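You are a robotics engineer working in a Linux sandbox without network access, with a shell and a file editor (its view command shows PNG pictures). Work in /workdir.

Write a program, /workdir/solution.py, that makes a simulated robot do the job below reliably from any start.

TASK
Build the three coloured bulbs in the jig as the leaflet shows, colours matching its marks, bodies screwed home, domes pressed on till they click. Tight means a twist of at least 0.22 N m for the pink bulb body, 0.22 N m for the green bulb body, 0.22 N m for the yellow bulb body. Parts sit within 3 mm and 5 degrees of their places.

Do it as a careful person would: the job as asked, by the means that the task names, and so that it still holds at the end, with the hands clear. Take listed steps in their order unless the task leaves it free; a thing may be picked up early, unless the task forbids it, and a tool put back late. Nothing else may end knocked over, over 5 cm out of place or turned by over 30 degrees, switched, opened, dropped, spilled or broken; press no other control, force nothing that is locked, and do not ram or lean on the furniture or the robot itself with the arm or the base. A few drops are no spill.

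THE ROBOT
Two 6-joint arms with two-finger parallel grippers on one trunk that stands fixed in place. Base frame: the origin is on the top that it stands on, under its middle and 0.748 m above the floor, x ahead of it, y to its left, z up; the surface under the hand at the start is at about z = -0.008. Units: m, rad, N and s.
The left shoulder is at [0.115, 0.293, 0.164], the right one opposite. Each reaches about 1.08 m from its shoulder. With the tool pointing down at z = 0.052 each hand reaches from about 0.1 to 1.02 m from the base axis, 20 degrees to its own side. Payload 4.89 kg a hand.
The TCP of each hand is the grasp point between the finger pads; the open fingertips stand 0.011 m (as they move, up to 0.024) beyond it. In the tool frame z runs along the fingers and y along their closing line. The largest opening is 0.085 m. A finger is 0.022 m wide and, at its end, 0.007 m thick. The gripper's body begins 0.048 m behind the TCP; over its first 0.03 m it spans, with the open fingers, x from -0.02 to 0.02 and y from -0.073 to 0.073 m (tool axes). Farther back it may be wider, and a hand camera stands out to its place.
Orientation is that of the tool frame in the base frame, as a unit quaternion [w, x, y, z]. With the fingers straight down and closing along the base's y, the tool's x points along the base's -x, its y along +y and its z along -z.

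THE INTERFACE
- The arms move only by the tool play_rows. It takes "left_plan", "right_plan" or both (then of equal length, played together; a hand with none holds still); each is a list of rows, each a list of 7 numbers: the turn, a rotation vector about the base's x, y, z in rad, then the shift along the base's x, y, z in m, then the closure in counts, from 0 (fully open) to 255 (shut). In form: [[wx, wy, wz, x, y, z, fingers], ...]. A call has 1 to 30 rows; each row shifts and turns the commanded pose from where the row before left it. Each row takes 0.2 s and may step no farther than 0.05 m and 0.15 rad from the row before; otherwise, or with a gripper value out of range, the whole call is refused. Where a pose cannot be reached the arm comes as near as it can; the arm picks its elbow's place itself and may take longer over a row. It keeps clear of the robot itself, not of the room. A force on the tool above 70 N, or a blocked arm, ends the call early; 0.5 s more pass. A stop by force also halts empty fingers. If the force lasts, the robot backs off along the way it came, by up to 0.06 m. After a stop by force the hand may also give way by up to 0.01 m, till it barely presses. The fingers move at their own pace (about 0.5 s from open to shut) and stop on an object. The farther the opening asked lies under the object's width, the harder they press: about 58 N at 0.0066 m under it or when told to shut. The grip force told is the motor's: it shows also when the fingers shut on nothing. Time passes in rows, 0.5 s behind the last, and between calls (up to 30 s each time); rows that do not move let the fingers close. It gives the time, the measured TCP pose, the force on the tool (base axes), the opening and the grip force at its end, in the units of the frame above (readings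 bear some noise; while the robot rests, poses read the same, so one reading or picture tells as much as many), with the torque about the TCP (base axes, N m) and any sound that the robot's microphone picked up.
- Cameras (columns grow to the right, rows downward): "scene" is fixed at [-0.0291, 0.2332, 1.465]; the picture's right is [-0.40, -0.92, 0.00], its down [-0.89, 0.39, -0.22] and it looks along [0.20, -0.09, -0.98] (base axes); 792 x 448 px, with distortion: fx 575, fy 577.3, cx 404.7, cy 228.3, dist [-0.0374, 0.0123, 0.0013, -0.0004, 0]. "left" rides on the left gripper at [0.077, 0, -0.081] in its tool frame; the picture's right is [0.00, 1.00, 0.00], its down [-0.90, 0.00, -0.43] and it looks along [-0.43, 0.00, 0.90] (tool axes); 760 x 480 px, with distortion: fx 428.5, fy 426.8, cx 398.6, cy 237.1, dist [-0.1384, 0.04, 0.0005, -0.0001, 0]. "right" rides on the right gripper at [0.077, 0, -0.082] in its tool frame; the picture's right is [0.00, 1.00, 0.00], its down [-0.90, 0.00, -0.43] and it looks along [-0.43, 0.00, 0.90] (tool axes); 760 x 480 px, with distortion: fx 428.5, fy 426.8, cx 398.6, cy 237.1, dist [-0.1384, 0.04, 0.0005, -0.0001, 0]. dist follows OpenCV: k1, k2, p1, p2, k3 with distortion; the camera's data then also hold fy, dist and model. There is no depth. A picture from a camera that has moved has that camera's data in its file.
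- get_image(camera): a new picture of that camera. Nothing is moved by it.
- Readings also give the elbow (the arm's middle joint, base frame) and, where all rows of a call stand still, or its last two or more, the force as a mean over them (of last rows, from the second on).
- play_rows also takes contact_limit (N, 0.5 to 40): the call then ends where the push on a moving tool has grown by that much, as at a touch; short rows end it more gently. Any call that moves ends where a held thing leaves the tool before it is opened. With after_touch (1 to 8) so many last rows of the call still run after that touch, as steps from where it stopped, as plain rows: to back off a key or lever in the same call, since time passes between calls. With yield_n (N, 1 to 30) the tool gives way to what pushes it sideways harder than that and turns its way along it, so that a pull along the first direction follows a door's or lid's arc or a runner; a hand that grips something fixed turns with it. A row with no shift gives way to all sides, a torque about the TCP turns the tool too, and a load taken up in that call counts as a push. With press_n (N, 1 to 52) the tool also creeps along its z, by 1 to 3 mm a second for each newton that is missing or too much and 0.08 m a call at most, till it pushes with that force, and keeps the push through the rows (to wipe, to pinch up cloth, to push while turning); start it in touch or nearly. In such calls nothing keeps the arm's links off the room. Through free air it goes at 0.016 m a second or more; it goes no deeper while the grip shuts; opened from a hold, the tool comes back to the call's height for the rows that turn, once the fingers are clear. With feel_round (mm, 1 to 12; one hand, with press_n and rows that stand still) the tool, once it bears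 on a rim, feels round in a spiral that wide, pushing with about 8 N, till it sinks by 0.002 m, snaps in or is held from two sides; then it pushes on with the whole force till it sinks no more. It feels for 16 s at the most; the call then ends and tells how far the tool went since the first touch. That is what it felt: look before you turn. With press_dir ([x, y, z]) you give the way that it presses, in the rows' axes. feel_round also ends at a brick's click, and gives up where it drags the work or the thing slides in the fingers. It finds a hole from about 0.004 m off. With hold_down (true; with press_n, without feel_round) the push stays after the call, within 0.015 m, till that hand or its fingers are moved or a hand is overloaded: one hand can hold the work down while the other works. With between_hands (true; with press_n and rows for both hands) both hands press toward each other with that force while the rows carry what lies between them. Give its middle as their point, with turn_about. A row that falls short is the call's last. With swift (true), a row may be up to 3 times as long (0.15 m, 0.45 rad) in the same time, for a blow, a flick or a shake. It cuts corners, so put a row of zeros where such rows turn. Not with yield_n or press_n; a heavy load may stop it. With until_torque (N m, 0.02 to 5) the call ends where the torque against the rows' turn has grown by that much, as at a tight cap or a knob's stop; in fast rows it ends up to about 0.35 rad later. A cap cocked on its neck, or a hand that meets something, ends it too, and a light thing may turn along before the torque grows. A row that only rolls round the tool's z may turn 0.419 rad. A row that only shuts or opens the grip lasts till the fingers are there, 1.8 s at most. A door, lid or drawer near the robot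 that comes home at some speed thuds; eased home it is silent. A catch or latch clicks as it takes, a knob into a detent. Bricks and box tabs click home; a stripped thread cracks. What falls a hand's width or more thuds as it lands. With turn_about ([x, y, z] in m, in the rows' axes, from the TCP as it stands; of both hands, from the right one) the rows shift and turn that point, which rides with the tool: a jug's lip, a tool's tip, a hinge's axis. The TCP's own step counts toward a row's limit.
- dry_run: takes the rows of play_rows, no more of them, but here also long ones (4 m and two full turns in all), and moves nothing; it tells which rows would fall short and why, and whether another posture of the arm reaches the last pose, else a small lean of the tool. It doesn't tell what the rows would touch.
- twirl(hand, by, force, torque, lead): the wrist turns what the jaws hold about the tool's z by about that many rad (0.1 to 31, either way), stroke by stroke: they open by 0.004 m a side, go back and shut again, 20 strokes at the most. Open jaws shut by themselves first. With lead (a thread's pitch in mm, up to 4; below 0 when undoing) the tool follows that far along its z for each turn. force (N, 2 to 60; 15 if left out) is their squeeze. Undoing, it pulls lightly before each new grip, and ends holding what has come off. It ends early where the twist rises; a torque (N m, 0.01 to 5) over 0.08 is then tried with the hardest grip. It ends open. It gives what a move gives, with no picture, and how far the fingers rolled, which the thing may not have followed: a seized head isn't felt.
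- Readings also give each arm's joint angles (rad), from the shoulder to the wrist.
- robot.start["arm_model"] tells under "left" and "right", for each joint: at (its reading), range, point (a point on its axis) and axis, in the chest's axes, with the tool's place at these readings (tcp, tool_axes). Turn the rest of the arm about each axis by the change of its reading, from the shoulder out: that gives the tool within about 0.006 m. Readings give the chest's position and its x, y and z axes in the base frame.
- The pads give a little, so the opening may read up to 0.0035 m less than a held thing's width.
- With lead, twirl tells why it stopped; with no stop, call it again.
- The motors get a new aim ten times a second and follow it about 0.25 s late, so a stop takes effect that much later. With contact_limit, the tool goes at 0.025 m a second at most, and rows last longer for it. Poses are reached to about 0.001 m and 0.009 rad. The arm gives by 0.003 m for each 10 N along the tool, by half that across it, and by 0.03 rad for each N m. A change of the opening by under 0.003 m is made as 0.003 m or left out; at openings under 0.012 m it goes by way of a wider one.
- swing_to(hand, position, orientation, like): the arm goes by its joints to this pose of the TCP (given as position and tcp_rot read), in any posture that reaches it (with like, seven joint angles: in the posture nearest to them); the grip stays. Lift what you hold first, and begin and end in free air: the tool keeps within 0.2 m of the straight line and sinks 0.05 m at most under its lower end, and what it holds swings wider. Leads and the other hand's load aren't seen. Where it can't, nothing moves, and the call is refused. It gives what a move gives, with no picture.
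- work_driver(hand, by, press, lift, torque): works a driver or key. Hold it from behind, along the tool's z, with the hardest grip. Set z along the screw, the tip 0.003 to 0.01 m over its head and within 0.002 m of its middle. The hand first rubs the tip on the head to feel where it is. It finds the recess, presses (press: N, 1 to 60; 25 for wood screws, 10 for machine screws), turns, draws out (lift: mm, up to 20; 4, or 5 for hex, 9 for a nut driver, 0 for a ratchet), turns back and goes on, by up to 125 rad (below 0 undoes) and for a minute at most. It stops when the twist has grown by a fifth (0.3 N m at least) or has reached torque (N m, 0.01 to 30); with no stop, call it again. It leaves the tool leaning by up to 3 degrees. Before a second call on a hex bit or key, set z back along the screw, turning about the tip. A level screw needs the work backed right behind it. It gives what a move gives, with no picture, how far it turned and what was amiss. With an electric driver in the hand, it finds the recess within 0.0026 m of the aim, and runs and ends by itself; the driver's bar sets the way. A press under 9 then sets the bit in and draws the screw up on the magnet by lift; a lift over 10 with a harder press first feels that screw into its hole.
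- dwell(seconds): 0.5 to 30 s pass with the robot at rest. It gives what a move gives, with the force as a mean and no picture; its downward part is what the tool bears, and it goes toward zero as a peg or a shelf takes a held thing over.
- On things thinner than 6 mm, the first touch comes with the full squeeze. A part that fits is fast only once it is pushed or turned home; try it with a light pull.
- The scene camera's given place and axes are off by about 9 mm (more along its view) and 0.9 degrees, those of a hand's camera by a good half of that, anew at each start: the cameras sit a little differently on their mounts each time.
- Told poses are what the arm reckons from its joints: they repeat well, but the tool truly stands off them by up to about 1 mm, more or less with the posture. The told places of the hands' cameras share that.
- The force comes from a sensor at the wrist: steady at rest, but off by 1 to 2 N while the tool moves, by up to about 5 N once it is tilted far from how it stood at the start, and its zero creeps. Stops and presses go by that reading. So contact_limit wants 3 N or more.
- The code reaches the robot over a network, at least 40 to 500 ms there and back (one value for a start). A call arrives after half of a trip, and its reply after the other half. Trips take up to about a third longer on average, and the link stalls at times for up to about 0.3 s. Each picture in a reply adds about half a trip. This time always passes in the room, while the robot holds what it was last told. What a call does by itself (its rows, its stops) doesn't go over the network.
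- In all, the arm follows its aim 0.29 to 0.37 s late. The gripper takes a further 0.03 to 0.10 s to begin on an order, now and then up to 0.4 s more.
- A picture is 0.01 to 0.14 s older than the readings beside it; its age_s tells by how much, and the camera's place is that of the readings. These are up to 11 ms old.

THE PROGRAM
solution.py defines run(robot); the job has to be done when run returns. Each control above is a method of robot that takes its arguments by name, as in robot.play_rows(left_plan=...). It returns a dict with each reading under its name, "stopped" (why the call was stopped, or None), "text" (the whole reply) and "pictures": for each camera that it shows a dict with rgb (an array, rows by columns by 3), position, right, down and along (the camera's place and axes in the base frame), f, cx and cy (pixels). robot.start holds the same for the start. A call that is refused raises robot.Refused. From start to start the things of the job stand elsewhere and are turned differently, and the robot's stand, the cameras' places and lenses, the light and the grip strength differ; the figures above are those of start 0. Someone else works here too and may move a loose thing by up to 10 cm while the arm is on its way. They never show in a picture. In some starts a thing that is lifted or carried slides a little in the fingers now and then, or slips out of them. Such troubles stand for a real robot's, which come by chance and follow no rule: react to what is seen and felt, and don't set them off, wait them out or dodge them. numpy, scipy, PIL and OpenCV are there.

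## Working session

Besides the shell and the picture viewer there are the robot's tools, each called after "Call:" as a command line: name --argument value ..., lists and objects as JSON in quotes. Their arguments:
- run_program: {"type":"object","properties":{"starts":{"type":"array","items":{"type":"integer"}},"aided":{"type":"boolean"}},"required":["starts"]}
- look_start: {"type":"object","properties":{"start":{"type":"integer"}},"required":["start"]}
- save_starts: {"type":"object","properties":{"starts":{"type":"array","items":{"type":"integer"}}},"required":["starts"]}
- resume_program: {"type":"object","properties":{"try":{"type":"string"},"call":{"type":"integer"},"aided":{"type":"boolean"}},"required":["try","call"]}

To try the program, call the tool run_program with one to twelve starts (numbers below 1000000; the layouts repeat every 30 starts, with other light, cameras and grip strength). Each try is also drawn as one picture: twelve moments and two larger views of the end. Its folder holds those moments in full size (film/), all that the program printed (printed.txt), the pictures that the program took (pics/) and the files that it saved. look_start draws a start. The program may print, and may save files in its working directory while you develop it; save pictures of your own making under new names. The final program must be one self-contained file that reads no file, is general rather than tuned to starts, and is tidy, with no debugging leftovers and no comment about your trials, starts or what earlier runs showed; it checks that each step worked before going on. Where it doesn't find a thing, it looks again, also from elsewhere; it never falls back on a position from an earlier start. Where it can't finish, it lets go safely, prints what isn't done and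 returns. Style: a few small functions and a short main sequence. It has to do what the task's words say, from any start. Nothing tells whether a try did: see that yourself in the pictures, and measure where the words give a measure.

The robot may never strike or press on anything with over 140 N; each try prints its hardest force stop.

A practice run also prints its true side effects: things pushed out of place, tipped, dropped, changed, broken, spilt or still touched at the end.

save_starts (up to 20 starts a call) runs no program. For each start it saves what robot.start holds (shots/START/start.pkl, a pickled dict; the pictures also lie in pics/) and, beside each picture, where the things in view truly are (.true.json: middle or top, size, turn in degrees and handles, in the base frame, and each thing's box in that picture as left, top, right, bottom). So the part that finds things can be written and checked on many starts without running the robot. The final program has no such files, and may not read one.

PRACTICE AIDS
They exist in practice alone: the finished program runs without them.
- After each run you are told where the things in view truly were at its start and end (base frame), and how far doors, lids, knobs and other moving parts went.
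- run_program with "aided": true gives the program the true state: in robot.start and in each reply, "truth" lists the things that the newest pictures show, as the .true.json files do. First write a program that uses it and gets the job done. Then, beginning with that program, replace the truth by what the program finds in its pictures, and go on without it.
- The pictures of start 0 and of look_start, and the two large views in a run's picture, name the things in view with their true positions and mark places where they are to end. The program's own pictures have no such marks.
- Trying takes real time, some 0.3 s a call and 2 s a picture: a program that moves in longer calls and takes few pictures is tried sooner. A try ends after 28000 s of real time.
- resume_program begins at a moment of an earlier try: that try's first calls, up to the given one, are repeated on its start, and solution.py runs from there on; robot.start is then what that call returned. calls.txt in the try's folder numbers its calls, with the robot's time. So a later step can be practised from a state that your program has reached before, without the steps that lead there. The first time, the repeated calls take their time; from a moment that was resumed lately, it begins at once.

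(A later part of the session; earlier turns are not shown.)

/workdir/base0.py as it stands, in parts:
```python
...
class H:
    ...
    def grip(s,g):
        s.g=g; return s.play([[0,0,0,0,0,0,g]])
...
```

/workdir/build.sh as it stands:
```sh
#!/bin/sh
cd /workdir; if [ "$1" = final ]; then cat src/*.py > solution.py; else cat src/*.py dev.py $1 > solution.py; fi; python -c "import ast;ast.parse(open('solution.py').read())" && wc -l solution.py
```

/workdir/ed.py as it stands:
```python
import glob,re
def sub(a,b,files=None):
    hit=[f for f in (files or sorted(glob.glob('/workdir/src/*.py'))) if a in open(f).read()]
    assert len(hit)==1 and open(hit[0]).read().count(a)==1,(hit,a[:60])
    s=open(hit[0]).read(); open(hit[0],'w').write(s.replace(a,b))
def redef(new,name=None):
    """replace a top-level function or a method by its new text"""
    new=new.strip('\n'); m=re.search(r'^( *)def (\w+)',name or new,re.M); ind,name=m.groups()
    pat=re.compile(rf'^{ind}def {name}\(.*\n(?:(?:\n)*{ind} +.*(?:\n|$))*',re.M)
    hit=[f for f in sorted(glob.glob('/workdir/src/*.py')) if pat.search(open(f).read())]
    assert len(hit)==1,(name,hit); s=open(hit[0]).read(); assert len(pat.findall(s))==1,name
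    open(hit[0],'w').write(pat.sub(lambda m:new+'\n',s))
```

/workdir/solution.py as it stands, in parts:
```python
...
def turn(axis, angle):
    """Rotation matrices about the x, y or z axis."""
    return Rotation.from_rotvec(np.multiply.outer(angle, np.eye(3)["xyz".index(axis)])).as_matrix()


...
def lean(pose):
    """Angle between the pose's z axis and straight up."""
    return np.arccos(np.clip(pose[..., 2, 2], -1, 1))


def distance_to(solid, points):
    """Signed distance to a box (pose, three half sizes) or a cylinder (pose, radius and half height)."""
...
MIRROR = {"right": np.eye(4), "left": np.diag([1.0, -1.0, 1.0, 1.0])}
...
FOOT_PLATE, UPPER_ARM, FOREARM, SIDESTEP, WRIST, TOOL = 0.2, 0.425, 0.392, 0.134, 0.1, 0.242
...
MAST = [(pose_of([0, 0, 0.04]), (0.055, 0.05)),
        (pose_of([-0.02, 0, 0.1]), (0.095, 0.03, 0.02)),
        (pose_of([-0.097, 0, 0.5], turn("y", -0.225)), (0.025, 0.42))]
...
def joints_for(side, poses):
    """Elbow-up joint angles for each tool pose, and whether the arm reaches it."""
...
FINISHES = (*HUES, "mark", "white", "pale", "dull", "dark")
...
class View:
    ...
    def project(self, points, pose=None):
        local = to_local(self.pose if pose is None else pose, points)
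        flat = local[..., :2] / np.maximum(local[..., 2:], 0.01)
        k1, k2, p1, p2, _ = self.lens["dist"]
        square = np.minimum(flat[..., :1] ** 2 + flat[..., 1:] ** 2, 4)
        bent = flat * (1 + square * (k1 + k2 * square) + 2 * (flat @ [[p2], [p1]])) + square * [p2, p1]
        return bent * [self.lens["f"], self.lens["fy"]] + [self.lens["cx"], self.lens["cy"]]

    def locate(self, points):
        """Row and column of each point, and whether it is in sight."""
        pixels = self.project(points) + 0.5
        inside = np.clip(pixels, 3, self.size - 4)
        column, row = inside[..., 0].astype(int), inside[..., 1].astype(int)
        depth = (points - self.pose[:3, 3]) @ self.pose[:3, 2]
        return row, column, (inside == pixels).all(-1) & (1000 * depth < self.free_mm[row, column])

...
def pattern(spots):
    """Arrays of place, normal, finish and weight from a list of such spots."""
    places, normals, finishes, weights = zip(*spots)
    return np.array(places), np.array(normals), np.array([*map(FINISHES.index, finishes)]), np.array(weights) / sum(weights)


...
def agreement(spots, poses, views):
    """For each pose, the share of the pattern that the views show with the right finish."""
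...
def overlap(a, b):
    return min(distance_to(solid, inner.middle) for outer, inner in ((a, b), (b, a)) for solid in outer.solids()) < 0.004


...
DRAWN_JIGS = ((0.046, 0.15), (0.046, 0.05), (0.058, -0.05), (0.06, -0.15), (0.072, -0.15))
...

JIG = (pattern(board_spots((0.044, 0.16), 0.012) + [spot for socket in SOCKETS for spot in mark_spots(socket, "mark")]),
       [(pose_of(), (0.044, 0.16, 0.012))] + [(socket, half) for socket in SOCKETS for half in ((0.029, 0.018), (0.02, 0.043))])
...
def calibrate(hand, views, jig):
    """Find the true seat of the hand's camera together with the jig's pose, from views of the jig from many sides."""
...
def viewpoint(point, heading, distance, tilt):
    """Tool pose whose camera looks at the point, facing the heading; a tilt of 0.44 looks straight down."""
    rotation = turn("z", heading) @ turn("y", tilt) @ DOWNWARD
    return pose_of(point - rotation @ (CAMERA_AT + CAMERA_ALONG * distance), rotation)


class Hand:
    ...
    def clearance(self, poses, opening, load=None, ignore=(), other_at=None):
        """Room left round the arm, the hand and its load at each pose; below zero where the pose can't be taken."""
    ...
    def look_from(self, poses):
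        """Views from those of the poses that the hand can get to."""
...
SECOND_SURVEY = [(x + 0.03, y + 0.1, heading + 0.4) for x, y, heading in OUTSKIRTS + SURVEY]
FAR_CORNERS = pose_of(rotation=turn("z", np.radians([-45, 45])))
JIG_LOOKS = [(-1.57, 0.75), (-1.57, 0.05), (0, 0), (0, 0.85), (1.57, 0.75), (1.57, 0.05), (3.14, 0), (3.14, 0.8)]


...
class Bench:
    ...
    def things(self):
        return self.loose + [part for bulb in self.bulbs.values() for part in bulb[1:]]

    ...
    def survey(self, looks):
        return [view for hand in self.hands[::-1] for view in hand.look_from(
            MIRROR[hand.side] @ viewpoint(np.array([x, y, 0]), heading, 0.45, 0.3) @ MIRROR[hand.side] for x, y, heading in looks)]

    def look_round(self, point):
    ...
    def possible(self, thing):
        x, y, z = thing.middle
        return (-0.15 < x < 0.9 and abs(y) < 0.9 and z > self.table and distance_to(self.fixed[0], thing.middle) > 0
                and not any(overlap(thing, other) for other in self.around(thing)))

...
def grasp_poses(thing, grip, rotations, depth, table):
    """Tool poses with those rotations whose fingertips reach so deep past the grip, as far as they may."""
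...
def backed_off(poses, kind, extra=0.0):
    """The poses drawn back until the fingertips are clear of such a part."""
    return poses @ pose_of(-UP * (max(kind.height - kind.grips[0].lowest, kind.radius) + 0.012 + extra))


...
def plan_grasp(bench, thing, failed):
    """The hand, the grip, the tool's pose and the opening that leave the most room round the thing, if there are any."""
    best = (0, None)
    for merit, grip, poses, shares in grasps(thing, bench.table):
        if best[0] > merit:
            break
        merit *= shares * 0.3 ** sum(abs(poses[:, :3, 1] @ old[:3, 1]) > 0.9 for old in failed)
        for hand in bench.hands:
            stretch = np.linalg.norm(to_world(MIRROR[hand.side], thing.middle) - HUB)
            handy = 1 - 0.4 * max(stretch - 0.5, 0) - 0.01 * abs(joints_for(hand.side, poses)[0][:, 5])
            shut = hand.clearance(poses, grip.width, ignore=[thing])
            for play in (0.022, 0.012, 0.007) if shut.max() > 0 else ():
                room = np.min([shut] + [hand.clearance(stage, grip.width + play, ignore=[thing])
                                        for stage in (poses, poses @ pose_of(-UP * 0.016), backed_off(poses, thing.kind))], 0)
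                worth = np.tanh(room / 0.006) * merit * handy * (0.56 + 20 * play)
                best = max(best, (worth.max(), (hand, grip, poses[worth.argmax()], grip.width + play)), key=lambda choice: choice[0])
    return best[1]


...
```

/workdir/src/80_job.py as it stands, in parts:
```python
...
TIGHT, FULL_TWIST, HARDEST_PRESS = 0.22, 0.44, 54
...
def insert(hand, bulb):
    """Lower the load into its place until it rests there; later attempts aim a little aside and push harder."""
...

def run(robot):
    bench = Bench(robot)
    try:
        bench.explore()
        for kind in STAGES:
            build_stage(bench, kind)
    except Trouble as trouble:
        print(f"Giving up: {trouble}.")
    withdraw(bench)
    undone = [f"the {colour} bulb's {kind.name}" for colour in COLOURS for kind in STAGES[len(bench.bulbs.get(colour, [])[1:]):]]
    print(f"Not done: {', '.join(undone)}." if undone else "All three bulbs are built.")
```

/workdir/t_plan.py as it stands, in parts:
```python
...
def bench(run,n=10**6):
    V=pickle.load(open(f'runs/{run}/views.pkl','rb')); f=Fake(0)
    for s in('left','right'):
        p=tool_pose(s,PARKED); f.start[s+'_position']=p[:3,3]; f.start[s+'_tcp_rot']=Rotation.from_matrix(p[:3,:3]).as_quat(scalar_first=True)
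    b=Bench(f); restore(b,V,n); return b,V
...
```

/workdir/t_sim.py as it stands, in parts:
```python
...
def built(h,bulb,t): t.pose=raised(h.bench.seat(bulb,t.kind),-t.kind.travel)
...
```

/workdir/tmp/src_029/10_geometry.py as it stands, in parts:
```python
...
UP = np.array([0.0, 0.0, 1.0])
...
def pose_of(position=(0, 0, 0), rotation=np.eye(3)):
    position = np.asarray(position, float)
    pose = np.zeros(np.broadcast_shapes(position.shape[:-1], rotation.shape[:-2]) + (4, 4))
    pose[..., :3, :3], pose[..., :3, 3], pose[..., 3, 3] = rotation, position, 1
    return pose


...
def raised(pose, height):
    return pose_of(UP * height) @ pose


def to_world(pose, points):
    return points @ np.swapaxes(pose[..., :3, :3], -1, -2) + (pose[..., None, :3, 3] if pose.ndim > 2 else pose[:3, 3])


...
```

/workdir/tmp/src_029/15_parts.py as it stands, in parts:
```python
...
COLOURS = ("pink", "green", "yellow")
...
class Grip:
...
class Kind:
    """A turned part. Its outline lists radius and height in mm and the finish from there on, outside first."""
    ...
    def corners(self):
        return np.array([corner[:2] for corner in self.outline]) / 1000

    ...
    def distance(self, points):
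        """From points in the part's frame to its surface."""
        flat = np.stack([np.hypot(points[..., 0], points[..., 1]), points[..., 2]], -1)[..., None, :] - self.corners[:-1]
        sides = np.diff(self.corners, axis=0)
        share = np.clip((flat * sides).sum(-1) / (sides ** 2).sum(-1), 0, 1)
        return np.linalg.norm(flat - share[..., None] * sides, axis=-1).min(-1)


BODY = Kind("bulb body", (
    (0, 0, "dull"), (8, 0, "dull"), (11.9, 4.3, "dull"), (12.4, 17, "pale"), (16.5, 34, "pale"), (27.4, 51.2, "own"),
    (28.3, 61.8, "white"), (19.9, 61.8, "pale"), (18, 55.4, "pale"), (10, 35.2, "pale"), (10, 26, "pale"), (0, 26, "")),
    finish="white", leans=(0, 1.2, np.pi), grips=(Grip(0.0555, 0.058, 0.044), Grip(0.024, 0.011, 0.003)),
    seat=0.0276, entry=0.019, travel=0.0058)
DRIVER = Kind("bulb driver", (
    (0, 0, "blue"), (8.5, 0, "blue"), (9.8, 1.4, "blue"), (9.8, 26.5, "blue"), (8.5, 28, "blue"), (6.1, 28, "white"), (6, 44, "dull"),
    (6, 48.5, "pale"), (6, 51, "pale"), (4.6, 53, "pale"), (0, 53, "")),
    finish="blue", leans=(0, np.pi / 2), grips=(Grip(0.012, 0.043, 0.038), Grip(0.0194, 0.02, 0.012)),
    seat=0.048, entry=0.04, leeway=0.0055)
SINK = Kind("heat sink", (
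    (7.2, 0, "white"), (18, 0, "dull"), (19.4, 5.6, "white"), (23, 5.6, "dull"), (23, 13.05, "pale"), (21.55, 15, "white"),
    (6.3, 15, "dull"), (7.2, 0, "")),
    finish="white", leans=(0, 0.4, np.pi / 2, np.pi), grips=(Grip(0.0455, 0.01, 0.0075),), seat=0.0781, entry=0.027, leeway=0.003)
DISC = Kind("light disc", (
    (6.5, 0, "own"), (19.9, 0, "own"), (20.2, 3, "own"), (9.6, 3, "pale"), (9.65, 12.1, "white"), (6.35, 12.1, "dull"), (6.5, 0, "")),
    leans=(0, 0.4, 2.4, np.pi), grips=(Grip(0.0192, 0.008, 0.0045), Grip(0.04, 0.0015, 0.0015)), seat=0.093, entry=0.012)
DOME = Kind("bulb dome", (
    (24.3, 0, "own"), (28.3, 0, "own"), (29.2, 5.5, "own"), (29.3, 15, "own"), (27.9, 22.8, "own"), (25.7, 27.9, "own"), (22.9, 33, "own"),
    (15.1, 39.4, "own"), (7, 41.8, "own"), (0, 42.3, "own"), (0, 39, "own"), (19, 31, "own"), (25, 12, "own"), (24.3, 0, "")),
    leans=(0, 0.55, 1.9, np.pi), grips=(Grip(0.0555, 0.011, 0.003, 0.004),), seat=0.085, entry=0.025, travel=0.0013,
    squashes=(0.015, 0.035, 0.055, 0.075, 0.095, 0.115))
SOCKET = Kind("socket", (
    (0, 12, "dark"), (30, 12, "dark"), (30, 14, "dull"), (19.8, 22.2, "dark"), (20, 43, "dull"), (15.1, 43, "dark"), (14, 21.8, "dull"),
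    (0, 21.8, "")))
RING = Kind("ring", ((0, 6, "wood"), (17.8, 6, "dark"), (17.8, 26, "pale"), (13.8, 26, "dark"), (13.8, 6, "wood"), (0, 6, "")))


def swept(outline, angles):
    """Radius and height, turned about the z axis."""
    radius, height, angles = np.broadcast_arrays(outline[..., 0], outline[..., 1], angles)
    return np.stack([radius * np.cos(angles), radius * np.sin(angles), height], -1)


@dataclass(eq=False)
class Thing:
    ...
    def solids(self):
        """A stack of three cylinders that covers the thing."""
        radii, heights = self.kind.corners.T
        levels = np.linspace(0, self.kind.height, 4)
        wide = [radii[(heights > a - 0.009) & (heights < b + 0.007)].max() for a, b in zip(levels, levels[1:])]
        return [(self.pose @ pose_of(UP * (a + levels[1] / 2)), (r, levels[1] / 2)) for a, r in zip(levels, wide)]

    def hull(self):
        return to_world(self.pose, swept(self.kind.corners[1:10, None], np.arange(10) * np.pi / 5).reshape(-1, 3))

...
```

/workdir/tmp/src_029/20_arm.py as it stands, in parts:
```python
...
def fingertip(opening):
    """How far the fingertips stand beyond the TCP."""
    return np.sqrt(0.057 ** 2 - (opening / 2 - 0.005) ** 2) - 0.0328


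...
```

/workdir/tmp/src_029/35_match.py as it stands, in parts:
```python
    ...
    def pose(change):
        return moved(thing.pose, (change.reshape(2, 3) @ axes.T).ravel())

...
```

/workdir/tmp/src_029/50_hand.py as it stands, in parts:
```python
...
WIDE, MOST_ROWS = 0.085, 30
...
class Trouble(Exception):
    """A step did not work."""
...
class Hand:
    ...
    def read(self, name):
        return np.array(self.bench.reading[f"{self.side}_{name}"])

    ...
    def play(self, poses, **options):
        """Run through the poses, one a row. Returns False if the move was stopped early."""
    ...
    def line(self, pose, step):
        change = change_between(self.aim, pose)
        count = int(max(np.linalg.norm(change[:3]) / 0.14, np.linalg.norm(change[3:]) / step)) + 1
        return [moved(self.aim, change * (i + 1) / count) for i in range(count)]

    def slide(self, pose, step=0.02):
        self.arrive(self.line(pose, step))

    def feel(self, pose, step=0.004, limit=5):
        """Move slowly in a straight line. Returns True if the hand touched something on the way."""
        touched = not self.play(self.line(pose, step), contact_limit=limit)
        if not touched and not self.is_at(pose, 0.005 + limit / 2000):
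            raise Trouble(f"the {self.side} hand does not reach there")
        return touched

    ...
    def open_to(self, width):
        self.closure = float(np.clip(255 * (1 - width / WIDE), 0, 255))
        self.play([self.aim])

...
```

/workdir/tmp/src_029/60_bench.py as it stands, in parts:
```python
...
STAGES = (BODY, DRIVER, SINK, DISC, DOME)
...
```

```bash
cd /workdir && ./build.sh final && awk 'length>130' solution.py | wc -l && awk 'length>120' solution.py | wc -l; python -m pyflakes solution.py 2>&1 | head; grep -h "HEARD" runs/02[89]*/log.txt | awk '{print $5,$6,$7}' | sort | uniq -c
```

```text
1518 solution.py
21
69
python3.13: No module named pyflakes
     33 snap 4 
     14 snap 9 
```

```bash
cd /workdir && grep -n "def press_home" -A18 src/80_job.py && awk 'length>120 {print FILENAME":"FNR": "length}' src/*.py | tr '\n' ' '
```

```text
79:def press_home(hand, dome, since):
80-    """Press on the dome's top with shut fingers, ever harder by the arm's give, until it has clicked."""
81-    def clicked():
82-        return any("snap" in text or "click" in text for text in hand.bench.replies[since:])
83-    above, top = hand.aim, pose_of(to_world(dome.pose, UP * DOME.height) + UP * fingertip(0), hand.aim[:3, :3])
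84-    hand.open_to(0)
85-    hand.slide(raised(top, 0.008), 0.005)
86-    touched = hand.feel(raised(top, -0.005), 0.0015, 3)
87-    for _ in range(14):
88-        if touched and not clicked() and hand.read("force")[2] < HARDEST_PRESS:
89-            touched = hand.play([raised(hand.aim, -0.0015), *[raised(hand.aim, -0.003)] * 3])
90-    hand.play(hand.line(raised(top, 0.015), 0.005))
91-    hand.slide(above, 0.008)
92-    hand.open_to(WIDE)
93-    if not clicked():
94-        raise Trouble(f"the {dome.name} does not click")
95-
96-
97-def check_built(hand, bulb, thing):
src/15_parts.py:53: 121 src/15_parts.py:65: 134 src/15_parts.py:70: 123 src/15_parts.py:72: 130 src/15_parts.py:74: 134 src/15_parts.py:75: 121 src/15_parts.py:77: 139 src/15_parts.py:78: 126 src/15_parts.py:82: 136 src/15_parts.py:84: 127 src/20_arm.py:34: 121 src/30_view.py:3: 131 src/30_view.py:111: 128 src/35_match.py:15: 124 src/35_match.py:25: 133 src/35_match.py:73: 125 src/35_match.py:108: 121 src/35_match.py:115: 124 src/35_match.py:122: 137 src/35_match.py:136: 140 src/35_match.py:146: 121 src/35_match.py:161: 126 src/35_match.py:164: 127 src/40_fixtures.py:12: 137 src/40_fixtures.py:22: 128 src/40_fixtures.py:23: 122 src/40_fixtures.py:25: 136 src/40_fixtures.py:26: 135 src/40_fixtures.py:47: 123 src/40_fixtures.py:60: 125 src/40_fixtures.py:63: 129 src/50_hand.py:63: 134 src/50_hand.py:86: 132 src/50_hand.py:201: 131 src/50_hand.py:210: 123 src/60_bench.py:8: 127 src/60_bench.py:48: 126 src/60_bench.py:52: 136 src/60_bench.py:53: 130 src/60_bench.py:57: 131 src/60_bench.py:62: 145 src/60_bench.py:71: 128 src/60_bench.py:77: 125 src/60_bench.py:93: 124 src/60_bench.py:140: 130 src/60_bench.py:141: 124 src/60_bench.py:142: 127 src/70_grasp.py:23: 134 src/70_grasp.py:28: 132 src/70_grasp.py:31: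 128 src/70_grasp.py:41: 121 src/70_grasp.py:53: 126 src/70_grasp.py:55: 133 src/70_grasp.py:104: 123 src/70_grasp.py:108: 121 src/70_grasp.py:111: 125 src/70_grasp.py:163: 121 src/70_grasp.py:165: 127 src/70_grasp.py:168: 123 src/70_grasp.py:198: 132 src/70_grasp.py:201: 124 src/80_job.py:22: 127 src/80_job.py:41: 130 src/80_job.py:50: 121 src/80_job.py:55: 121 src/80_job.py:98: 122 src/80_job.py:100: 122 src/80_job.py:174: 125 src/80_job.py:202: 129 
```

```bash
cd /workdir && cp -r src tmp/src_030 && cat > tmp/x.py <<'E'
import sys; sys.path.insert(0,'/workdir')
from ed import *
redef('''
def press_home(hand, dome, since):
    """Press on the dome's top with shut fingers, ever harder, until it is heard to click or felt to sink home."""
    def clicked():
        return any("snap" in text or "click" in text for text in hand.bench.replies[since:])
    above, top = hand.aim, pose_of(to_world(dome.pose, UP * DOME.height) + UP * fingertip(0), hand.aim[:3, :3])
    hand.open_to(0)
    hand.slide(raised(top, 0.008), 0.005)
    touched, heights = hand.feel(raised(top, -0.005), 0.0015, 3), []
    while touched and not clicked() and hand.read("force")[2] < HARDEST_PRESS and len(heights) < 14:
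        touched = hand.play([raised(hand.aim, -0.0015), *[raised(hand.aim, -0.003)] * 3])
        heights.append(hand.pose[2, 3])
    sunk = hand.read("force")[2] >= HARDEST_PRESS and np.ptp(heights or [0]) > 0.8 * DOME.travel
    hand.play(hand.line(raised(top, 0.015), 0.005))
    hand.slide(above, 0.008)
    hand.open_to(WIDE)
    if not (clicked() or sunk):
        raise Trouble(f"the {dome.name} does not click")
''')
sub('''    undone = [f"the {colour} bulb's {kind.name}" for colour in COLOURS for kind in STAGES[len(bench.bulbs.get(colour, [])[1:]):]]
    print(f"Not done: {', '.join(undone)}." if undone else "All three bulbs are built.")''','''    report(bench)''')
sub('''def run(robot):''','''def report(bench):
    for colour in COLOURS:
        lacking = [kind.name for kind in STAGES[len(bench.bulbs.get(colour, [])[1:]):]]
        print(f"Not done: the {colour} bulb lacks {', '.join(lacking)}." if lacking else f"The {colour} bulb is built.")


def run(robot):''')
E
python - < tmp/x.py; cat src/*.py > tmp/before.py
cat > tmp/wrap.py <<'E'
import glob, io, tokenize
def cands(src, n):
    stack=[]; out=[]; prev=None
    for t in tokenize.generate_tokens(io.StringIO(src).readline):
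        if t.start[0]==n and stack and prev and prev.end[0]==n:
            pr=None
            if t.string=='for': pr=0
            elif prev.string==',': pr=0.3
            elif t.string in('if','and','or','else'): pr=0.4
            elif t.string in '+-' and t.string and prev.end[1]<t.start[1] and prev.string!=',': pr=0.6
            if pr is not None: out.append((len(stack)+pr,t.start[1],stack[-1]))
        if t.type==tokenize.OP and t.string in '([{': stack.append(t.end[1] if t.line.rstrip()[t.end[1]:] else 4)
        elif t.type==tokenize.OP and t.string in ')]}': stack.pop()
        prev=t
    return out
for f in sorted(glob.glob('src/*.py')):
    if 'parts' in f: continue
    lines=open(f).read().split('\n'); i=0
    while i<len(lines):
        l=lines[i]
        if len(l)>120:
            c=[(d,-p,ind) for d,p,ind in cands('\n'.join(lines),i+1) if p<=120 and ind+len(l)-p<=120]
            if c:
                d,p,ind=min(c); p=-p
                lines[i:i+1]=[l[:p].rstrip(),' '*ind+l[p:]]; print(f[4:6],i+1);print(lines[i]);print(lines[i+1])
            else: print('MANUAL',f,i+1,'\n'+l)
        i+=1
    open(f,'w').write('\n'.join(lines))
E
python - < tmp/wrap.py
```

```text
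20 34
    elbow = np.arccos(np.clip((out ** 2 + high ** 2 - UPPER_ARM ** 2 - FOREARM ** 2) / (2 * UPPER_ARM * FOREARM), -1,
                              1))
30 3
HUES = {"pink": (332, 21, 0.3), "green": (132, 42, 0.27), "yellow": (48, 13, 0.5), "blue": (226, 24, 0.36),
        "wood": (24, 24, 0.22)}
30 112
        offset = (offsets[2:-2]
                  + np.clip(0.25 * (after - before) / (abs(2 * here - before - after) + 1e-9), -0.25, 0.25))[best]
35 15
    return np.array(places), np.array(normals), np.array([*map(FINISHES.index,
                                                               finishes)]), np.array(weights) / sum(weights)
35 26
            spots.append((swept(a + (b - a) * (i + 0.5) / count, 2.4 * i), swept(normal, 2.4 * i),
                          finish.replace("own", colour), 1))
MANUAL src/35_match.py 75 
    """The thing with its edges laid on those in the views; the spread tells how far it may turn and shift along the axes."""
35 110
    return agreement((places, normals, finishes, 10 * weights * (finishes == FINISHES.index(finish))), thing.pose,
                     views)
35 118
    low = (np.multiply.outer(np.cos(tilt), heights - kind.height / 2)
           - np.multiply.outer(abs(np.sin(tilt)), radii)).min(-1)
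35 126
    return np.interp(lean(thing.pose), (0, 0.02, 0.6, 0.9),
                     (0, 0.12, 0.12, 0.04)) + min(9 * abs(thing.hull()[:, 2].min() - table), 0.18)
35 141
            best = climb(lambda rows: agreement(spots, resting(kind, rows, table), views),
                         guesses + [*point[:2], 0, tilt, heading], spread)
35 152
    return min(distance_to(solid, inner.middle) for outer, inner in ((a, b), (b, a))
               for solid in outer.solids()) < 0.004
35 168
        if not any(overlap(seed, thing) for thing in sure) and all(np.linalg.norm(seed.middle - old) > 0.02
                                                                   for old in tried):
35 172
            if thing.score > 0.48 and possible(thing) and all(thing.score > old.score
                                                              for old in found if overlap(thing, old)):
40 12
    border = [(x, y, x, 0) for x in (-1, 1) for y in np.linspace(-0.9, 0.9, 8)] + [(x, y, 0, y) for x in (-0.6, 0, 0.6)
                                                                                   for y in (-1, 1)]
40 23
       [(pose_of(), (0.044, 0.16, 0.012))]
       + [(socket, half) for socket in SOCKETS for half in ((0.029, 0.018), (0.02, 0.043))])
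40 25
RACK = (pattern(board_spots((0.029, 0.12), 0.006)
                + [((0, y, 0.006), UP, "wood", 2) for y in (-0.11, -0.04, 0.04, 0.11)]),
40 28
LEAFLET = (pattern([(SLANT @ [x, y, 0], SLANT[:, 2], "white", 1) for x in (0.008, 0.022, 0.11, 0.25)
                    for y in np.linspace(-0.2, 0.2, 7)]
40 30
                   + [(SLANT @ [x, y + dy, 0], SLANT[:, 2], "wood", 1) for x, y in DRAWN_JIGS
                      for dy in (-0.038, -0.014, 0.014, 0.038)]
40 52
    rings = [fitted(Thing(RING, "", rack @ ring), views, ON_TABLE, reaches=(10, 8, 5, 3, 2)).pose[:3, 3]
             for ring in RINGS]
40 66
        return np.concatenate([((view.project(to_world(pose @ socket, points), view.told @ mount)
                                 - pixels) * normals).sum(1)
40 70
    shown = [find_fixture(JIG, [view], jig[2, 3], lambda p: np.linalg.norm(p - jig[:3, 3], axis=1) < 0.035)[0]
             for view in views]
50 63
                *(gap(centres[:, part], radii[part], centres[:, 17:27], radii[17:27]) - 0.031
                  for part in (np.s_[32:-9], np.s_[-5:])),
50 87
        return {f"{self.side}_plan": [[*map(float, change_between(a, b)), self.closure]
                                      for a, b in zip([self.aim, *poses], poses)]}
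50 203
        poses = np.array([moved(a, change_between(a, b) * share) for a, b in zip([stops[0], *poses], poses)
                          for share in (0.5, 1)])
50 213
        folded = [tool_pose(self.hand.side, [joints[0], *PARKED[1:5], joints[5]])
                  for joints in np.linspace(start, end, 7)]
60 8
OUTSKIRTS = [(-0.17, -0.62, -2.4), (0.08, -0.7, -1.57), (0.4, -0.7, -0.7), (0.7, -0.5, 0), (0.3, -0.4, 0),
             (0.05, -0.12, 1.57)]
60 49
        return [other
                for other in self.things() if other is not thing and np.linalg.norm(other.middle - thing.middle) < 0.12]
60 54
        corners = [(corner @ pose_of([extent + 1.13, 0, self.table]), (1, 2, 0.08))
                   for corner, extent in zip(FAR_CORNERS, self.extent)]
60 56
        return MAST + self.fixed + corners + [solid for thing in self.things() if thing not in ignore
                                              for solid in thing.solids()]
60 61
            MIRROR[hand.side] @ viewpoint(np.array([x, y, 0]), heading, 0.45, 0.3) @ MIRROR[hand.side]
    for x, y, heading in looks)]
60 67
        for distance, tilt, headings in ((0.33, 0, (-2.4, -0.8, 0.8, 2.4)), (0.36, 0.7, (-1.6, 0, 1.6, 3.1)),
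                                         (0.42, -0.2, (-1.6, 0, 1.6, 3.1))):
60 77
        leaflet, leaflet_score = find_fixture(LEAFLET, views, self.table,
                                              lambda points: distance_to(beyond, points) < 0, 0.012)
60 84
        self.fixed = [(pose @ part, half) for pose, (_, solids) in zip(poses, (LEAFLET, JIG, RACK))
                      for part, half in solids]
60 101
            jig = calibrate(hand, close + [view for view in views if view.hand is hand and view.locate(jig[:3, 3])[2]],
                            jig)
60 149
                guesses = [replace(lost, pose=raised(self.seat(bulb, lost.kind), up))
                           for up in (-lost.kind.travel, 0.004, 0.012)]
60 151
                found += [fitted(guess, views, FREE / 2, self.around(guess), reaches=(12, 8, 5, 3, 2))
                          for guess in guesses]
60 153
        found = [thing for thing in found if thing.score > 0.55
                 and (not lost.colour or shows(thing, lost.colour, views) > 0.2)
MANUAL src/70_grasp.py 23 
    """Batches of grasps across the thing's axis, the best first: their merit, grip, tool poses and each pose's share of the merit."""
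70 28
               for rank, grip in enumerate(grips) for slant in slants
               for depth, merit in ((0.014, 1), (0.007, 0.8), (0.003, 0.55))]
70 32
        poses = grasp_poses(thing, grip, rotations[(rotations[:, 2, 2] < -0.2) & (abs(rotations[:, 2, 1]) < 0.7)],
                            depth, table)
MANUAL src/70_grasp.py 43 
    """The hand, the grip, the tool's pose and the opening that leave the most room round the thing, if there are any."""
70 55
                                        for stage in (poses, poses @ pose_of(-UP * 0.016),
                                                      backed_off(poses, thing.kind))], 0)
70 58
                best = max(best, (worth.max(), (hand, grip, poses[worth.argmax()], grip.width + play)),
                           key=lambda choice: choice[0])
MANUAL src/70_grasp.py 108 
    """The load, with its pose in the tool's frame, fitted to the view from a guess; having turned counts against a fit."""
70 112
        seen = fitted(replace(hand.load, pose=hand.pose @ guess @ shape), [view], spread, (), hand.pose[:3, :3],
                      reaches)
70 116
        fits.append(replace(seen, pose=pose,
                            score=(seen.score + support(seen, [view], strictness=2.2)) / 2 - 0.12 * turned))
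MANUAL src/70_grasp.py 169 
    """A pose for the giver at which the other hand gets at the load with ease, and which of the holds that one takes."""
70 171
        return np.minimum(hand.clearance(poses, WIDE, other_at=other_at),
                          0.04) * np.sin(joints_for(hand.side, poses)[0][:, 4])
70 175
        return min(ease(giver.other, place @ hold[None])[0],
                   ease(giver.other, place @ raised(hold, 0.08)[None], offer)[0])
MANUAL src/70_grasp.py 206 
    """A roomy place on the table about so far away, the least lean that the load can be given there, and the tool's pose for it."""
70 209
                      if np.hypot(x - HUB[0], abs(y) + HUB[1]) > 0.33
                      and np.linalg.norm(bench.middle[:2] - [x, y]) < 0.48])
80 22
    room = np.minimum(hand.clearance(poses, hand.opening + 0.014, ignore=bulb),
                      hand.clearance(above, hand.opening, hand.load))
80 42
        touched = hand.feel(raised(pose, 0.007), 0.004, push) or hand.feel(raised(pose, -kind.leeway - push / 2500),
                                                                           0.0015, push)
MANUAL src/80_job.py 52 
    """Turn the held body clockwise, stroke by stroke, until it takes the full twist or all that the fingers can give."""
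80 57
        poses = pose_of(axis - np.outer(angles, UP) * lead / (2 * np.pi),
                        turn("z", -angles)) @ pose_of(-axis) @ hand.aim
MANUAL src/80_job.py 102 
    """Look, from other sides too if need be, that the part sits in its place on the bulb, and note that place exactly."""
80 104
    further = (view for heading in (-1.6, 0, 1.6)
               for view in hand.look_from([viewpoint(thing.middle, heading, 0.19, 0)]))
MANUAL src/80_job.py 179 
    """Add that kind of part to each bulb that is ready for it; parts that lie by the jig come first, while there is room."""
```

```bash
cd /workdir && cat > tmp/x.py <<'E'
import sys; sys.path.insert(0,'/workdir')
from ed import *
sub('''    elbow = np.arccos(np.clip((out ** 2 + high ** 2 - UPPER_ARM ** 2 - FOREARM ** 2) / (2 * UPPER_ARM * FOREARM), -1,
                              1))''','''    cosine = (out ** 2 + high ** 2 - UPPER_ARM ** 2 - FOREARM ** 2) / (2 * UPPER_ARM * FOREARM)
    elbow = np.arccos(np.clip(cosine, -1, 1))''')
sub('''HUES = {"pink": (332, 21, 0.3), "green": (132, 42, 0.27), "yellow": (48, 13, 0.5), "blue": (226, 24, 0.36),
        "wood": (24, 24, 0.22)}''','''# Middle and span of the hue in degrees, and the least saturation.
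HUES = {"pink": (332, 21, 0.3), "green": (132, 42, 0.27), "yellow": (48, 13, 0.5),
        "blue": (226, 24, 0.36), "wood": (24, 24, 0.22)}''')
sub('''        offset = (offsets[2:-2]
                  + np.clip(0.25 * (after - before) / (abs(2 * here - before - after) + 1e-9), -0.25, 0.25))[best]''','''        to_peak = np.clip(0.25 * (after - before) / (abs(2 * here - before - after) + 1e-9), -0.25, 0.25)
        offset = (offsets[2:-2] + to_peak)[best]''')
sub('''    return np.array(places), np.array(normals), np.array([*map(FINISHES.index,
                                                               finishes)]), np.array(weights) / sum(weights)''','''    finishes = [FINISHES.index(finish) for finish in finishes]
    return np.array(places), np.array(normals), np.array(finishes), np.array(weights) / sum(weights)''')
sub('''            spots.append((swept(a + (b - a) * (i + 0.5) / count, 2.4 * i), swept(normal, 2.4 * i),
                          finish.replace("own", colour), 1))''','''            place = swept(a + (b - a) * (i + 0.5) / count, 2.4 * i)
            spots.append((place, swept(normal, 2.4 * i), finish.replace("own", colour), 1))''')
sub('''the spread tells how far it may turn and shift along the axes."""''','''the spread limits its turn and shift along the axes."""''')
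sub('''    return agreement((places, normals, finishes, 10 * weights * (finishes == FINISHES.index(finish))), thing.pose,
                     views)''','''    weights = 10 * weights * (finishes == FINISHES.index(finish))
    return agreement((places, normals, finishes, weights), thing.pose, views)''')
sub('''    low = (np.multiply.outer(np.cos(tilt), heights - kind.height / 2)
           - np.multiply.outer(abs(np.sin(tilt)), radii)).min(-1)
    middle = np.stack([x, y, table + np.clip(gap, 0, 0.045) - low], -1)''','''    lows = np.multiply.outer(np.cos(tilt), heights - kind.height / 2) - np.multiply.outer(abs(np.sin(tilt)), radii)
    middle = np.stack([x, y, table + np.clip(gap, 0, 0.045) - lows.min(-1)], -1)''')
sub('''    return np.interp(lean(thing.pose), (0, 0.02, 0.6, 0.9),
                     (0, 0.12, 0.12, 0.04)) + min(9 * abs(thing.hull()[:, 2].min() - table), 0.18)''','''    off_table = abs(thing.hull()[:, 2].min() - table)
    return np.interp(lean(thing.pose), (0, 0.02, 0.6, 0.9), (0, 0.12, 0.12, 0.04)) + min(9 * off_table, 0.18)''')
sub('''    return min(distance_to(solid, inner.middle) for outer, inner in ((a, b), (b, a))
               for solid in outer.solids()) < 0.004''','''    return any(distance_to(solid, inner.middle) < 0.004
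               for outer, inner in ((a, b), (b, a)) for solid in outer.solids())''')
sub('''        if not any(overlap(seed, thing) for thing in sure) and all(np.linalg.norm(seed.middle - old) > 0.02
                                                                   for old in tried):
''','''        untried = all(np.linalg.norm(seed.middle - old) > 0.02 for old in tried)
        if untried and not any(overlap(seed, thing) for thing in sure):
''')
sub('''            if thing.score > 0.48 and possible(thing) and all(thing.score > old.score
                                                              for old in found if overlap(thing, old)):
''','''            rivals = [old.score for old in found if overlap(thing, old)]
            if thing.score > max([0.48, *rivals]) and possible(thing):
''')
sub('''    border = [(x, y, x, 0) for x in (-1, 1) for y in np.linspace(-0.9, 0.9, 8)] + [(x, y, 0, y) for x in (-0.6, 0, 0.6)
                                                                                   for y in (-1, 1)]''','''    border = [(x, y, x, 0) for x in (-1, 1) for y in np.linspace(-0.9, 0.9, 8)]
    border += [(x, y, 0, y) for x in (-0.6, 0, 0.6) for y in (-1, 1)]''')
sub('''"white", 1) for x in (0.008, 0.022, 0.11, 0.25)
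                    for y''','''"white", 1)
                    for x in (0.008, 0.022, 0.11, 0.25) for y''')
sub('''"wood", 1) for x, y in DRAWN_JIGS
                      for dy''','''"wood", 1)
                      for x, y in DRAWN_JIGS for dy''')
sub('''JIG = (pattern(board''','''# Each fixture is the pattern by which it is found and the solids that cover it.
JIG = (pattern(board''')
sub('''        return np.concatenate([((view.project(to_world(pose @ socket, points), view.told @ mount)
                                 - pixels) * normals).sum(1)
                               for socket, (view, points, pixels, normals) in seen])''','''        return np.concatenate([(view.project(to_world(pose @ socket, points), view.told @ mount) - pixels) * normals
                               for socket, (view, points, pixels, normals) in seen]).sum(1)''')
sub('''* share) for a, b in zip([stops[0], *poses], poses)
                          for share''','''* share)
                          for a, b in zip([stops[0], *poses], poses) for share''')
sub('''(0.7, -0.5, 0), (0.3, -0.4, 0),
             (0.05, -0.12, 1.57)]''','''(0.7, -0.5, 0),
             (0.3, -0.4, 0), (0.05, -0.12, 1.57)]''')
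sub('''        return [other
                for other in self.things() if other is not thing and np''','''        return [other for other in self.things()
                if other is not thing and np''')
sub('''        return MAST + self.fixed + corners + [solid for thing in self.things() if thing not in ignore
                                              for solid in thing.solids()]''','''        parts = [solid for thing in self.things() if thing not in ignore for solid in thing.solids()]
        return MAST + self.fixed + corners + parts''')
sub('''        return [view for hand in self.hands[::-1] for view in hand.look_from(
            MIRROR[hand.side] @ viewpoint(np.array([x, y, 0]), heading, 0.45, 0.3) @ MIRROR[hand.side]
    for x, y, heading in looks)]''','''        poses = [viewpoint(np.array([x, y, 0]), heading, 0.45, 0.3) for x, y, heading in looks]
        return [view for hand in self.hands[::-1]
                for view in hand.look_from(MIRROR[hand.side] @ poses @ MIRROR[hand.side])]''')
sub('''        for distance, tilt, headings in ((0.33, 0, (-2.4, -0.8, 0.8, 2.4)), (0.36, 0.7, (-1.6, 0, 1.6, 3.1)),
                                         (0.42, -0.2, (-1.6, 0, 1.6, 3.1))):''','''        for distance, tilt, headings in ROUND_LOOKS:''')
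sub('''FAR_CORNERS = pose_of(rotation=turn("z", np.radians([-45, 45])))
JIG_LOOKS = [(-1.57, 0.75), (-1.57, 0.05), (0, 0), (0, 0.85), (1.57, 0.75), (1.57, 0.05), (3.14, 0), (3.14, 0.8)]
''','''# Looks at the jig: heading and tilt. Looks round a lost part: distance, tilt and headings.
JIG_LOOKS = [(-1.57, 0.75), (-1.57, 0.05), (0, 0), (0, 0.85), (1.57, 0.75), (1.57, 0.05), (3.14, 0), (3.14, 0.8)]
ROUND_LOOKS = [(0.33, 0, (-2.4, -0.8, 0.8, 2.4)), (0.36, 0.7, (-1.6, 0, 1.6, 3.1)), (0.42, -0.2, (-1.6, 0, 1.6, 3.1))]
FAR_CORNERS = pose_of(rotation=turn("z", np.radians([-45, 45])))
''')
sub('''            jig = calibrate(hand, close + [view for view in views if view.hand is hand and view.locate(jig[:3, 3])[2]],
                            jig)''','''            far = [view for view in views if view.hand is hand and view.locate(jig[:3, 3])[2]]
            jig = calibrate(hand, close + far, jig)''')
sub('''the best first: their merit, grip, tool poses and each pose's share of the merit."""''','''the best first: merit, grip, poses and each one's share of the merit."""''')
sub('''Batches of grasps across the thing's axis, the best first''','''Batches of grasps across the thing's axis, best first''')
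sub('''        poses = grasp_poses(thing, grip, rotations[(rotations[:, 2, 2] < -0.2) & (abs(rotations[:, 2, 1]) < 0.7)],
                            depth, table)''','''        from_above = (rotations[:, 2, 2] < -0.2) & (abs(rotations[:, 2, 1]) < 0.7)
        poses = grasp_poses(thing, grip, rotations[from_above], depth, table)''')
sub('''The hand, the grip, the tool's pose and the opening that leave the most room round the thing, if there are any.''','''The hand, grip, tool pose and opening that leave the most room round the thing, if there are any.''')
sub('''            for play in (0.022, 0.012, 0.007) if shut.max() > 0 else ():
                room = np.min([shut] + [hand.clearance(stage, grip.width + play, ignore=[thing])
                                        for stage in (poses, poses @ pose_of(-UP * 0.016),
                                                      backed_off(poses, thing.kind))], 0)
''','''            approach = (poses, poses @ pose_of(-UP * 0.016), backed_off(poses, thing.kind))
            for play in (0.022, 0.012, 0.007) if shut.max() > 0 else ():
                room = np.min([shut] + [hand.clearance(at, grip.width + play, ignore=[thing]) for at in approach], 0)
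''')
sub('''                best = max(best, (worth.max(), (hand, grip, poses[worth.argmax()], grip.width + play)),
                           key=lambda choice: choice[0])''','''                if worth.max() > best[0]:
                    best = worth.max(), (hand, grip, poses[worth.argmax()], grip.width + play)''')
sub('''The load, with its pose in the tool's frame, fitted to the view from a guess; having turned counts against a fit.''','''The load, in the tool's frame, fitted to the view from a guess; having turned counts against a fit.''')
sub('''and which of the holds that one takes.''','''and the hold that it takes.''')
sub('''        return np.minimum(hand.clearance(poses, WIDE, other_at=other_at),
                          0.04) * np.sin(joints_for(hand.side, poses)[0][:, 4])''','''        room = np.minimum(hand.clearance(poses, WIDE, other_at=other_at), 0.04)
        return room * np.sin(joints_for(hand.side, poses)[0][:, 4])''')
sub('''A roomy place on the table about so far away, the least lean that the load can be given there, and the tool's pose for it.''','''A roomy place on the table about so far away, the least lean that the load can have there, and the tool pose.''')
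sub('''        touched = hand.feel(raised(pose, 0.007), 0.004, push) or hand.feel(raised(pose, -kind.leeway - push / 2500),
                                                                           0.0015, push)''','''        touched = (hand.feel(raised(pose, 0.007), 0.004, push)
                   or hand.feel(raised(pose, -kind.leeway - push / 2500), 0.0015, push))''')
sub('''until it takes the full twist or all that the fingers can give.''','''until it takes the full twist or all that the fingers give.''')
sub('''        poses = pose_of(axis - np.outer(angles, UP) * lead / (2 * np.pi),
                        turn("z", -angles)) @ pose_of(-axis) @ hand.aim''','''        advance = np.outer(angles, UP) * lead / (2 * np.pi)
        poses = pose_of(axis - advance, turn("z", -angles)) @ pose_of(-axis) @ hand.aim''')
sub('''Look, from other sides too if need be, that the part sits in its place on the bulb, and note that place exactly.''','''Look, from other sides too if need be, that the part sits in its place on the bulb, and note that place.''')
sub('''Add that kind of part to each bulb that is ready for it; parts that lie by the jig come first, while there is room.''','''Add that kind of part to each bulb that is ready for it; lying parts come first, while there is room for them.''')
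sub('''from points in''' if False else '''        flat = np.stack([np.hypot(points[..., 0], points[..., 1]), points[..., 2]], -1)[..., None, :] - self.corners[:-1]
        sides = np.diff(self.corners, axis=0)''','''        flat = np.stack([np.hypot(points[..., 0], points[..., 1]), points[..., 2]], -1)
        flat, sides = flat[..., None, :] - self.corners[:-1], np.diff(self.corners, axis=0)''')
s=open('src/15_parts.py').read(); a=s.index('BODY = Kind('); b=s.index('def swept')
s=s[:a]+'''BODY = Kind("bulb body", (
    (0, 0, "dull"), (8, 0, "dull"), (11.9, 4.3, "dull"), (12.4, 17, "pale"), (16.5, 34, "pale"), (27.4, 51.2, "own"),
    (28.3, 61.8, "white"), (19.9, 61.8, "pale"), (18, 55.4, "pale"), (10, 35.2, "pale"), (10, 26, "pale"), (0, 26, "")),
    finish="white", leans=(0, 1.2, np.pi), grips=(Grip(0.0555, 0.058, 0.044), Grip(0.024, 0.011, 0.003)),
    seat=0.0276, entry=0.019, travel=0.0058)
DRIVER = Kind("bulb driver", (
    (0, 0, "blue"), (8.5, 0, "blue"), (9.8, 1.4, "blue"), (9.8, 26.5, "blue"), (8.5, 28, "blue"), (6.1, 28, "white"),
    (6, 44, "dull"), (6, 48.5, "pale"), (6, 51, "pale"), (4.6, 53, "pale"), (0, 53, "")),
    finish="blue", leans=(0, np.pi / 2), grips=(Grip(0.012, 0.043, 0.038), Grip(0.0194, 0.02, 0.012)),
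    seat=0.048, entry=0.04, leeway=0.0055)
SINK = Kind("heat sink", (
    (7.2, 0, "white"), (18, 0, "dull"), (19.4, 5.6, "white"), (23, 5.6, "dull"), (23, 13.05, "pale"),
    (21.55, 15, "white"), (6.3, 15, "dull"), (7.2, 0, "")),
    finish="white", leans=(0, 0.4, np.pi / 2, np.pi), grips=(Grip(0.0455, 0.01, 0.0075),),
    seat=0.0781, entry=0.027, leeway=0.003)
DISC = Kind("light disc", (
    (6.5, 0, "own"), (19.9, 0, "own"), (20.2, 3, "own"), (9.6, 3, "pale"), (9.65, 12.1, "white"), (6.35, 12.1, "dull"),
    (6.5, 0, "")),
    leans=(0, 0.4, 2.4, np.pi), grips=(Grip(0.0192, 0.008, 0.0045), Grip(0.04, 0.0015, 0.0015)),
    seat=0.093, entry=0.012)
DOME = Kind("bulb dome", (
    (24.3, 0, "own"), (28.3, 0, "own"), (29.2, 5.5, "own"), (29.3, 15, "own"), (27.9, 22.8, "own"), (25.7, 27.9, "own"),
    (22.9, 33, "own"), (15.1, 39.4, "own"), (7, 41.8, "own"), (0, 42.3, "own"), (0, 39, "own"), (19, 31, "own"),
    (25, 12, "own"), (24.3, 0, "")),
    leans=(0, 0.55, 1.9, np.pi), grips=(Grip(0.0555, 0.011, 0.003, 0.004),),
    seat=0.085, entry=0.025, travel=0.0013, squashes=(0.015, 0.035, 0.055, 0.075, 0.095, 0.115))
SOCKET = Kind("socket", (
    (0, 12, "dark"), (30, 12, "dark"), (30, 14, "dull"), (19.8, 22.2, "dark"), (20, 43, "dull"), (15.1, 43, "dark"),
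    (14, 21.8, "dull"), (0, 21.8, "")))
RING = Kind("ring", (
    (0, 6, "wood"), (17.8, 6, "dark"), (17.8, 26, "pale"), (13.8, 26, "dark"), (13.8, 6, "wood"), (0, 6, "")))


'''+s[b:]
open('src/15_parts.py','w').write(s)
E
python - < tmp/x.py && ./build.sh final && awk 'length>120 {print FNR": "$0}' solution.py
cat > tmp/x.py <<'E'
import ast,re,collections
def tops(f):
    d={}
    for n in ast.parse(open(f).read()).body:
        if isinstance(n,ast.ClassDef):
            for m in n.body: d[n.name+'.'+getattr(m,'name',ast.dump(m)[:60])]=ast.dump(m)
        else: d[getattr(n,'name',None) or ast.unparse(n).split('=')[0][:40]]=ast.dump(n)
    return d
a,b=tops('tmp/before.py'),tops('solution.py')
print([k for k in b if a.get(k)!=b[k]])
s=open('solution.py').read(); c=collections.Counter(re.findall(r'\w+',s))
t=ast.parse(s)
names={n.name for n in ast.walk(t) if isinstance(n,(ast.FunctionDef,ast.ClassDef))}|{n.id for n in ast.walk(t) if isinstance(n,ast.Name) and isinstance(n.ctx,ast.Store)}|{n.attr for n in ast.walk(t) if isinstance(n,ast.Attribute) and isinstance(n.ctx,ast.Store)}
print('unused',[n for n in names if c[n]<2])
for f in ast.walk(t):
    if isinstance(f,ast.FunctionDef):
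        loads={n.id for n in ast.walk(f) if isinstance(n,ast.Name) and isinstance(n.ctx,ast.Load)}
        st={n.id for n in ast.walk(f) if isinstance(n,ast.Name) and isinstance(n.ctx,ast.Store)}|{x.arg for x in f.args.args}
        if st-loads-{'_','self'}: print(f.name,st-loads)
E
python - < tmp/x.py
```

```text
1578 solution.py
['Kind.distance', 'joints_for', 'View.edges', 'pattern', 'part_pattern', 'fitted', 'shows', 'resting', 'oddness', 'overlap', 'find_parts', 'board_spots', 'calibrate', 'ROUND_LOOKS ', 'Bench.solids', 'Bench.survey', 'Bench.look_round', 'Bench.explore', 'grasps', 'plan_grasp', 'fit_load', 'meeting_place', 'free_spot', 'screw_home', 'check_built', 'build_stage']
unused ['run']
```

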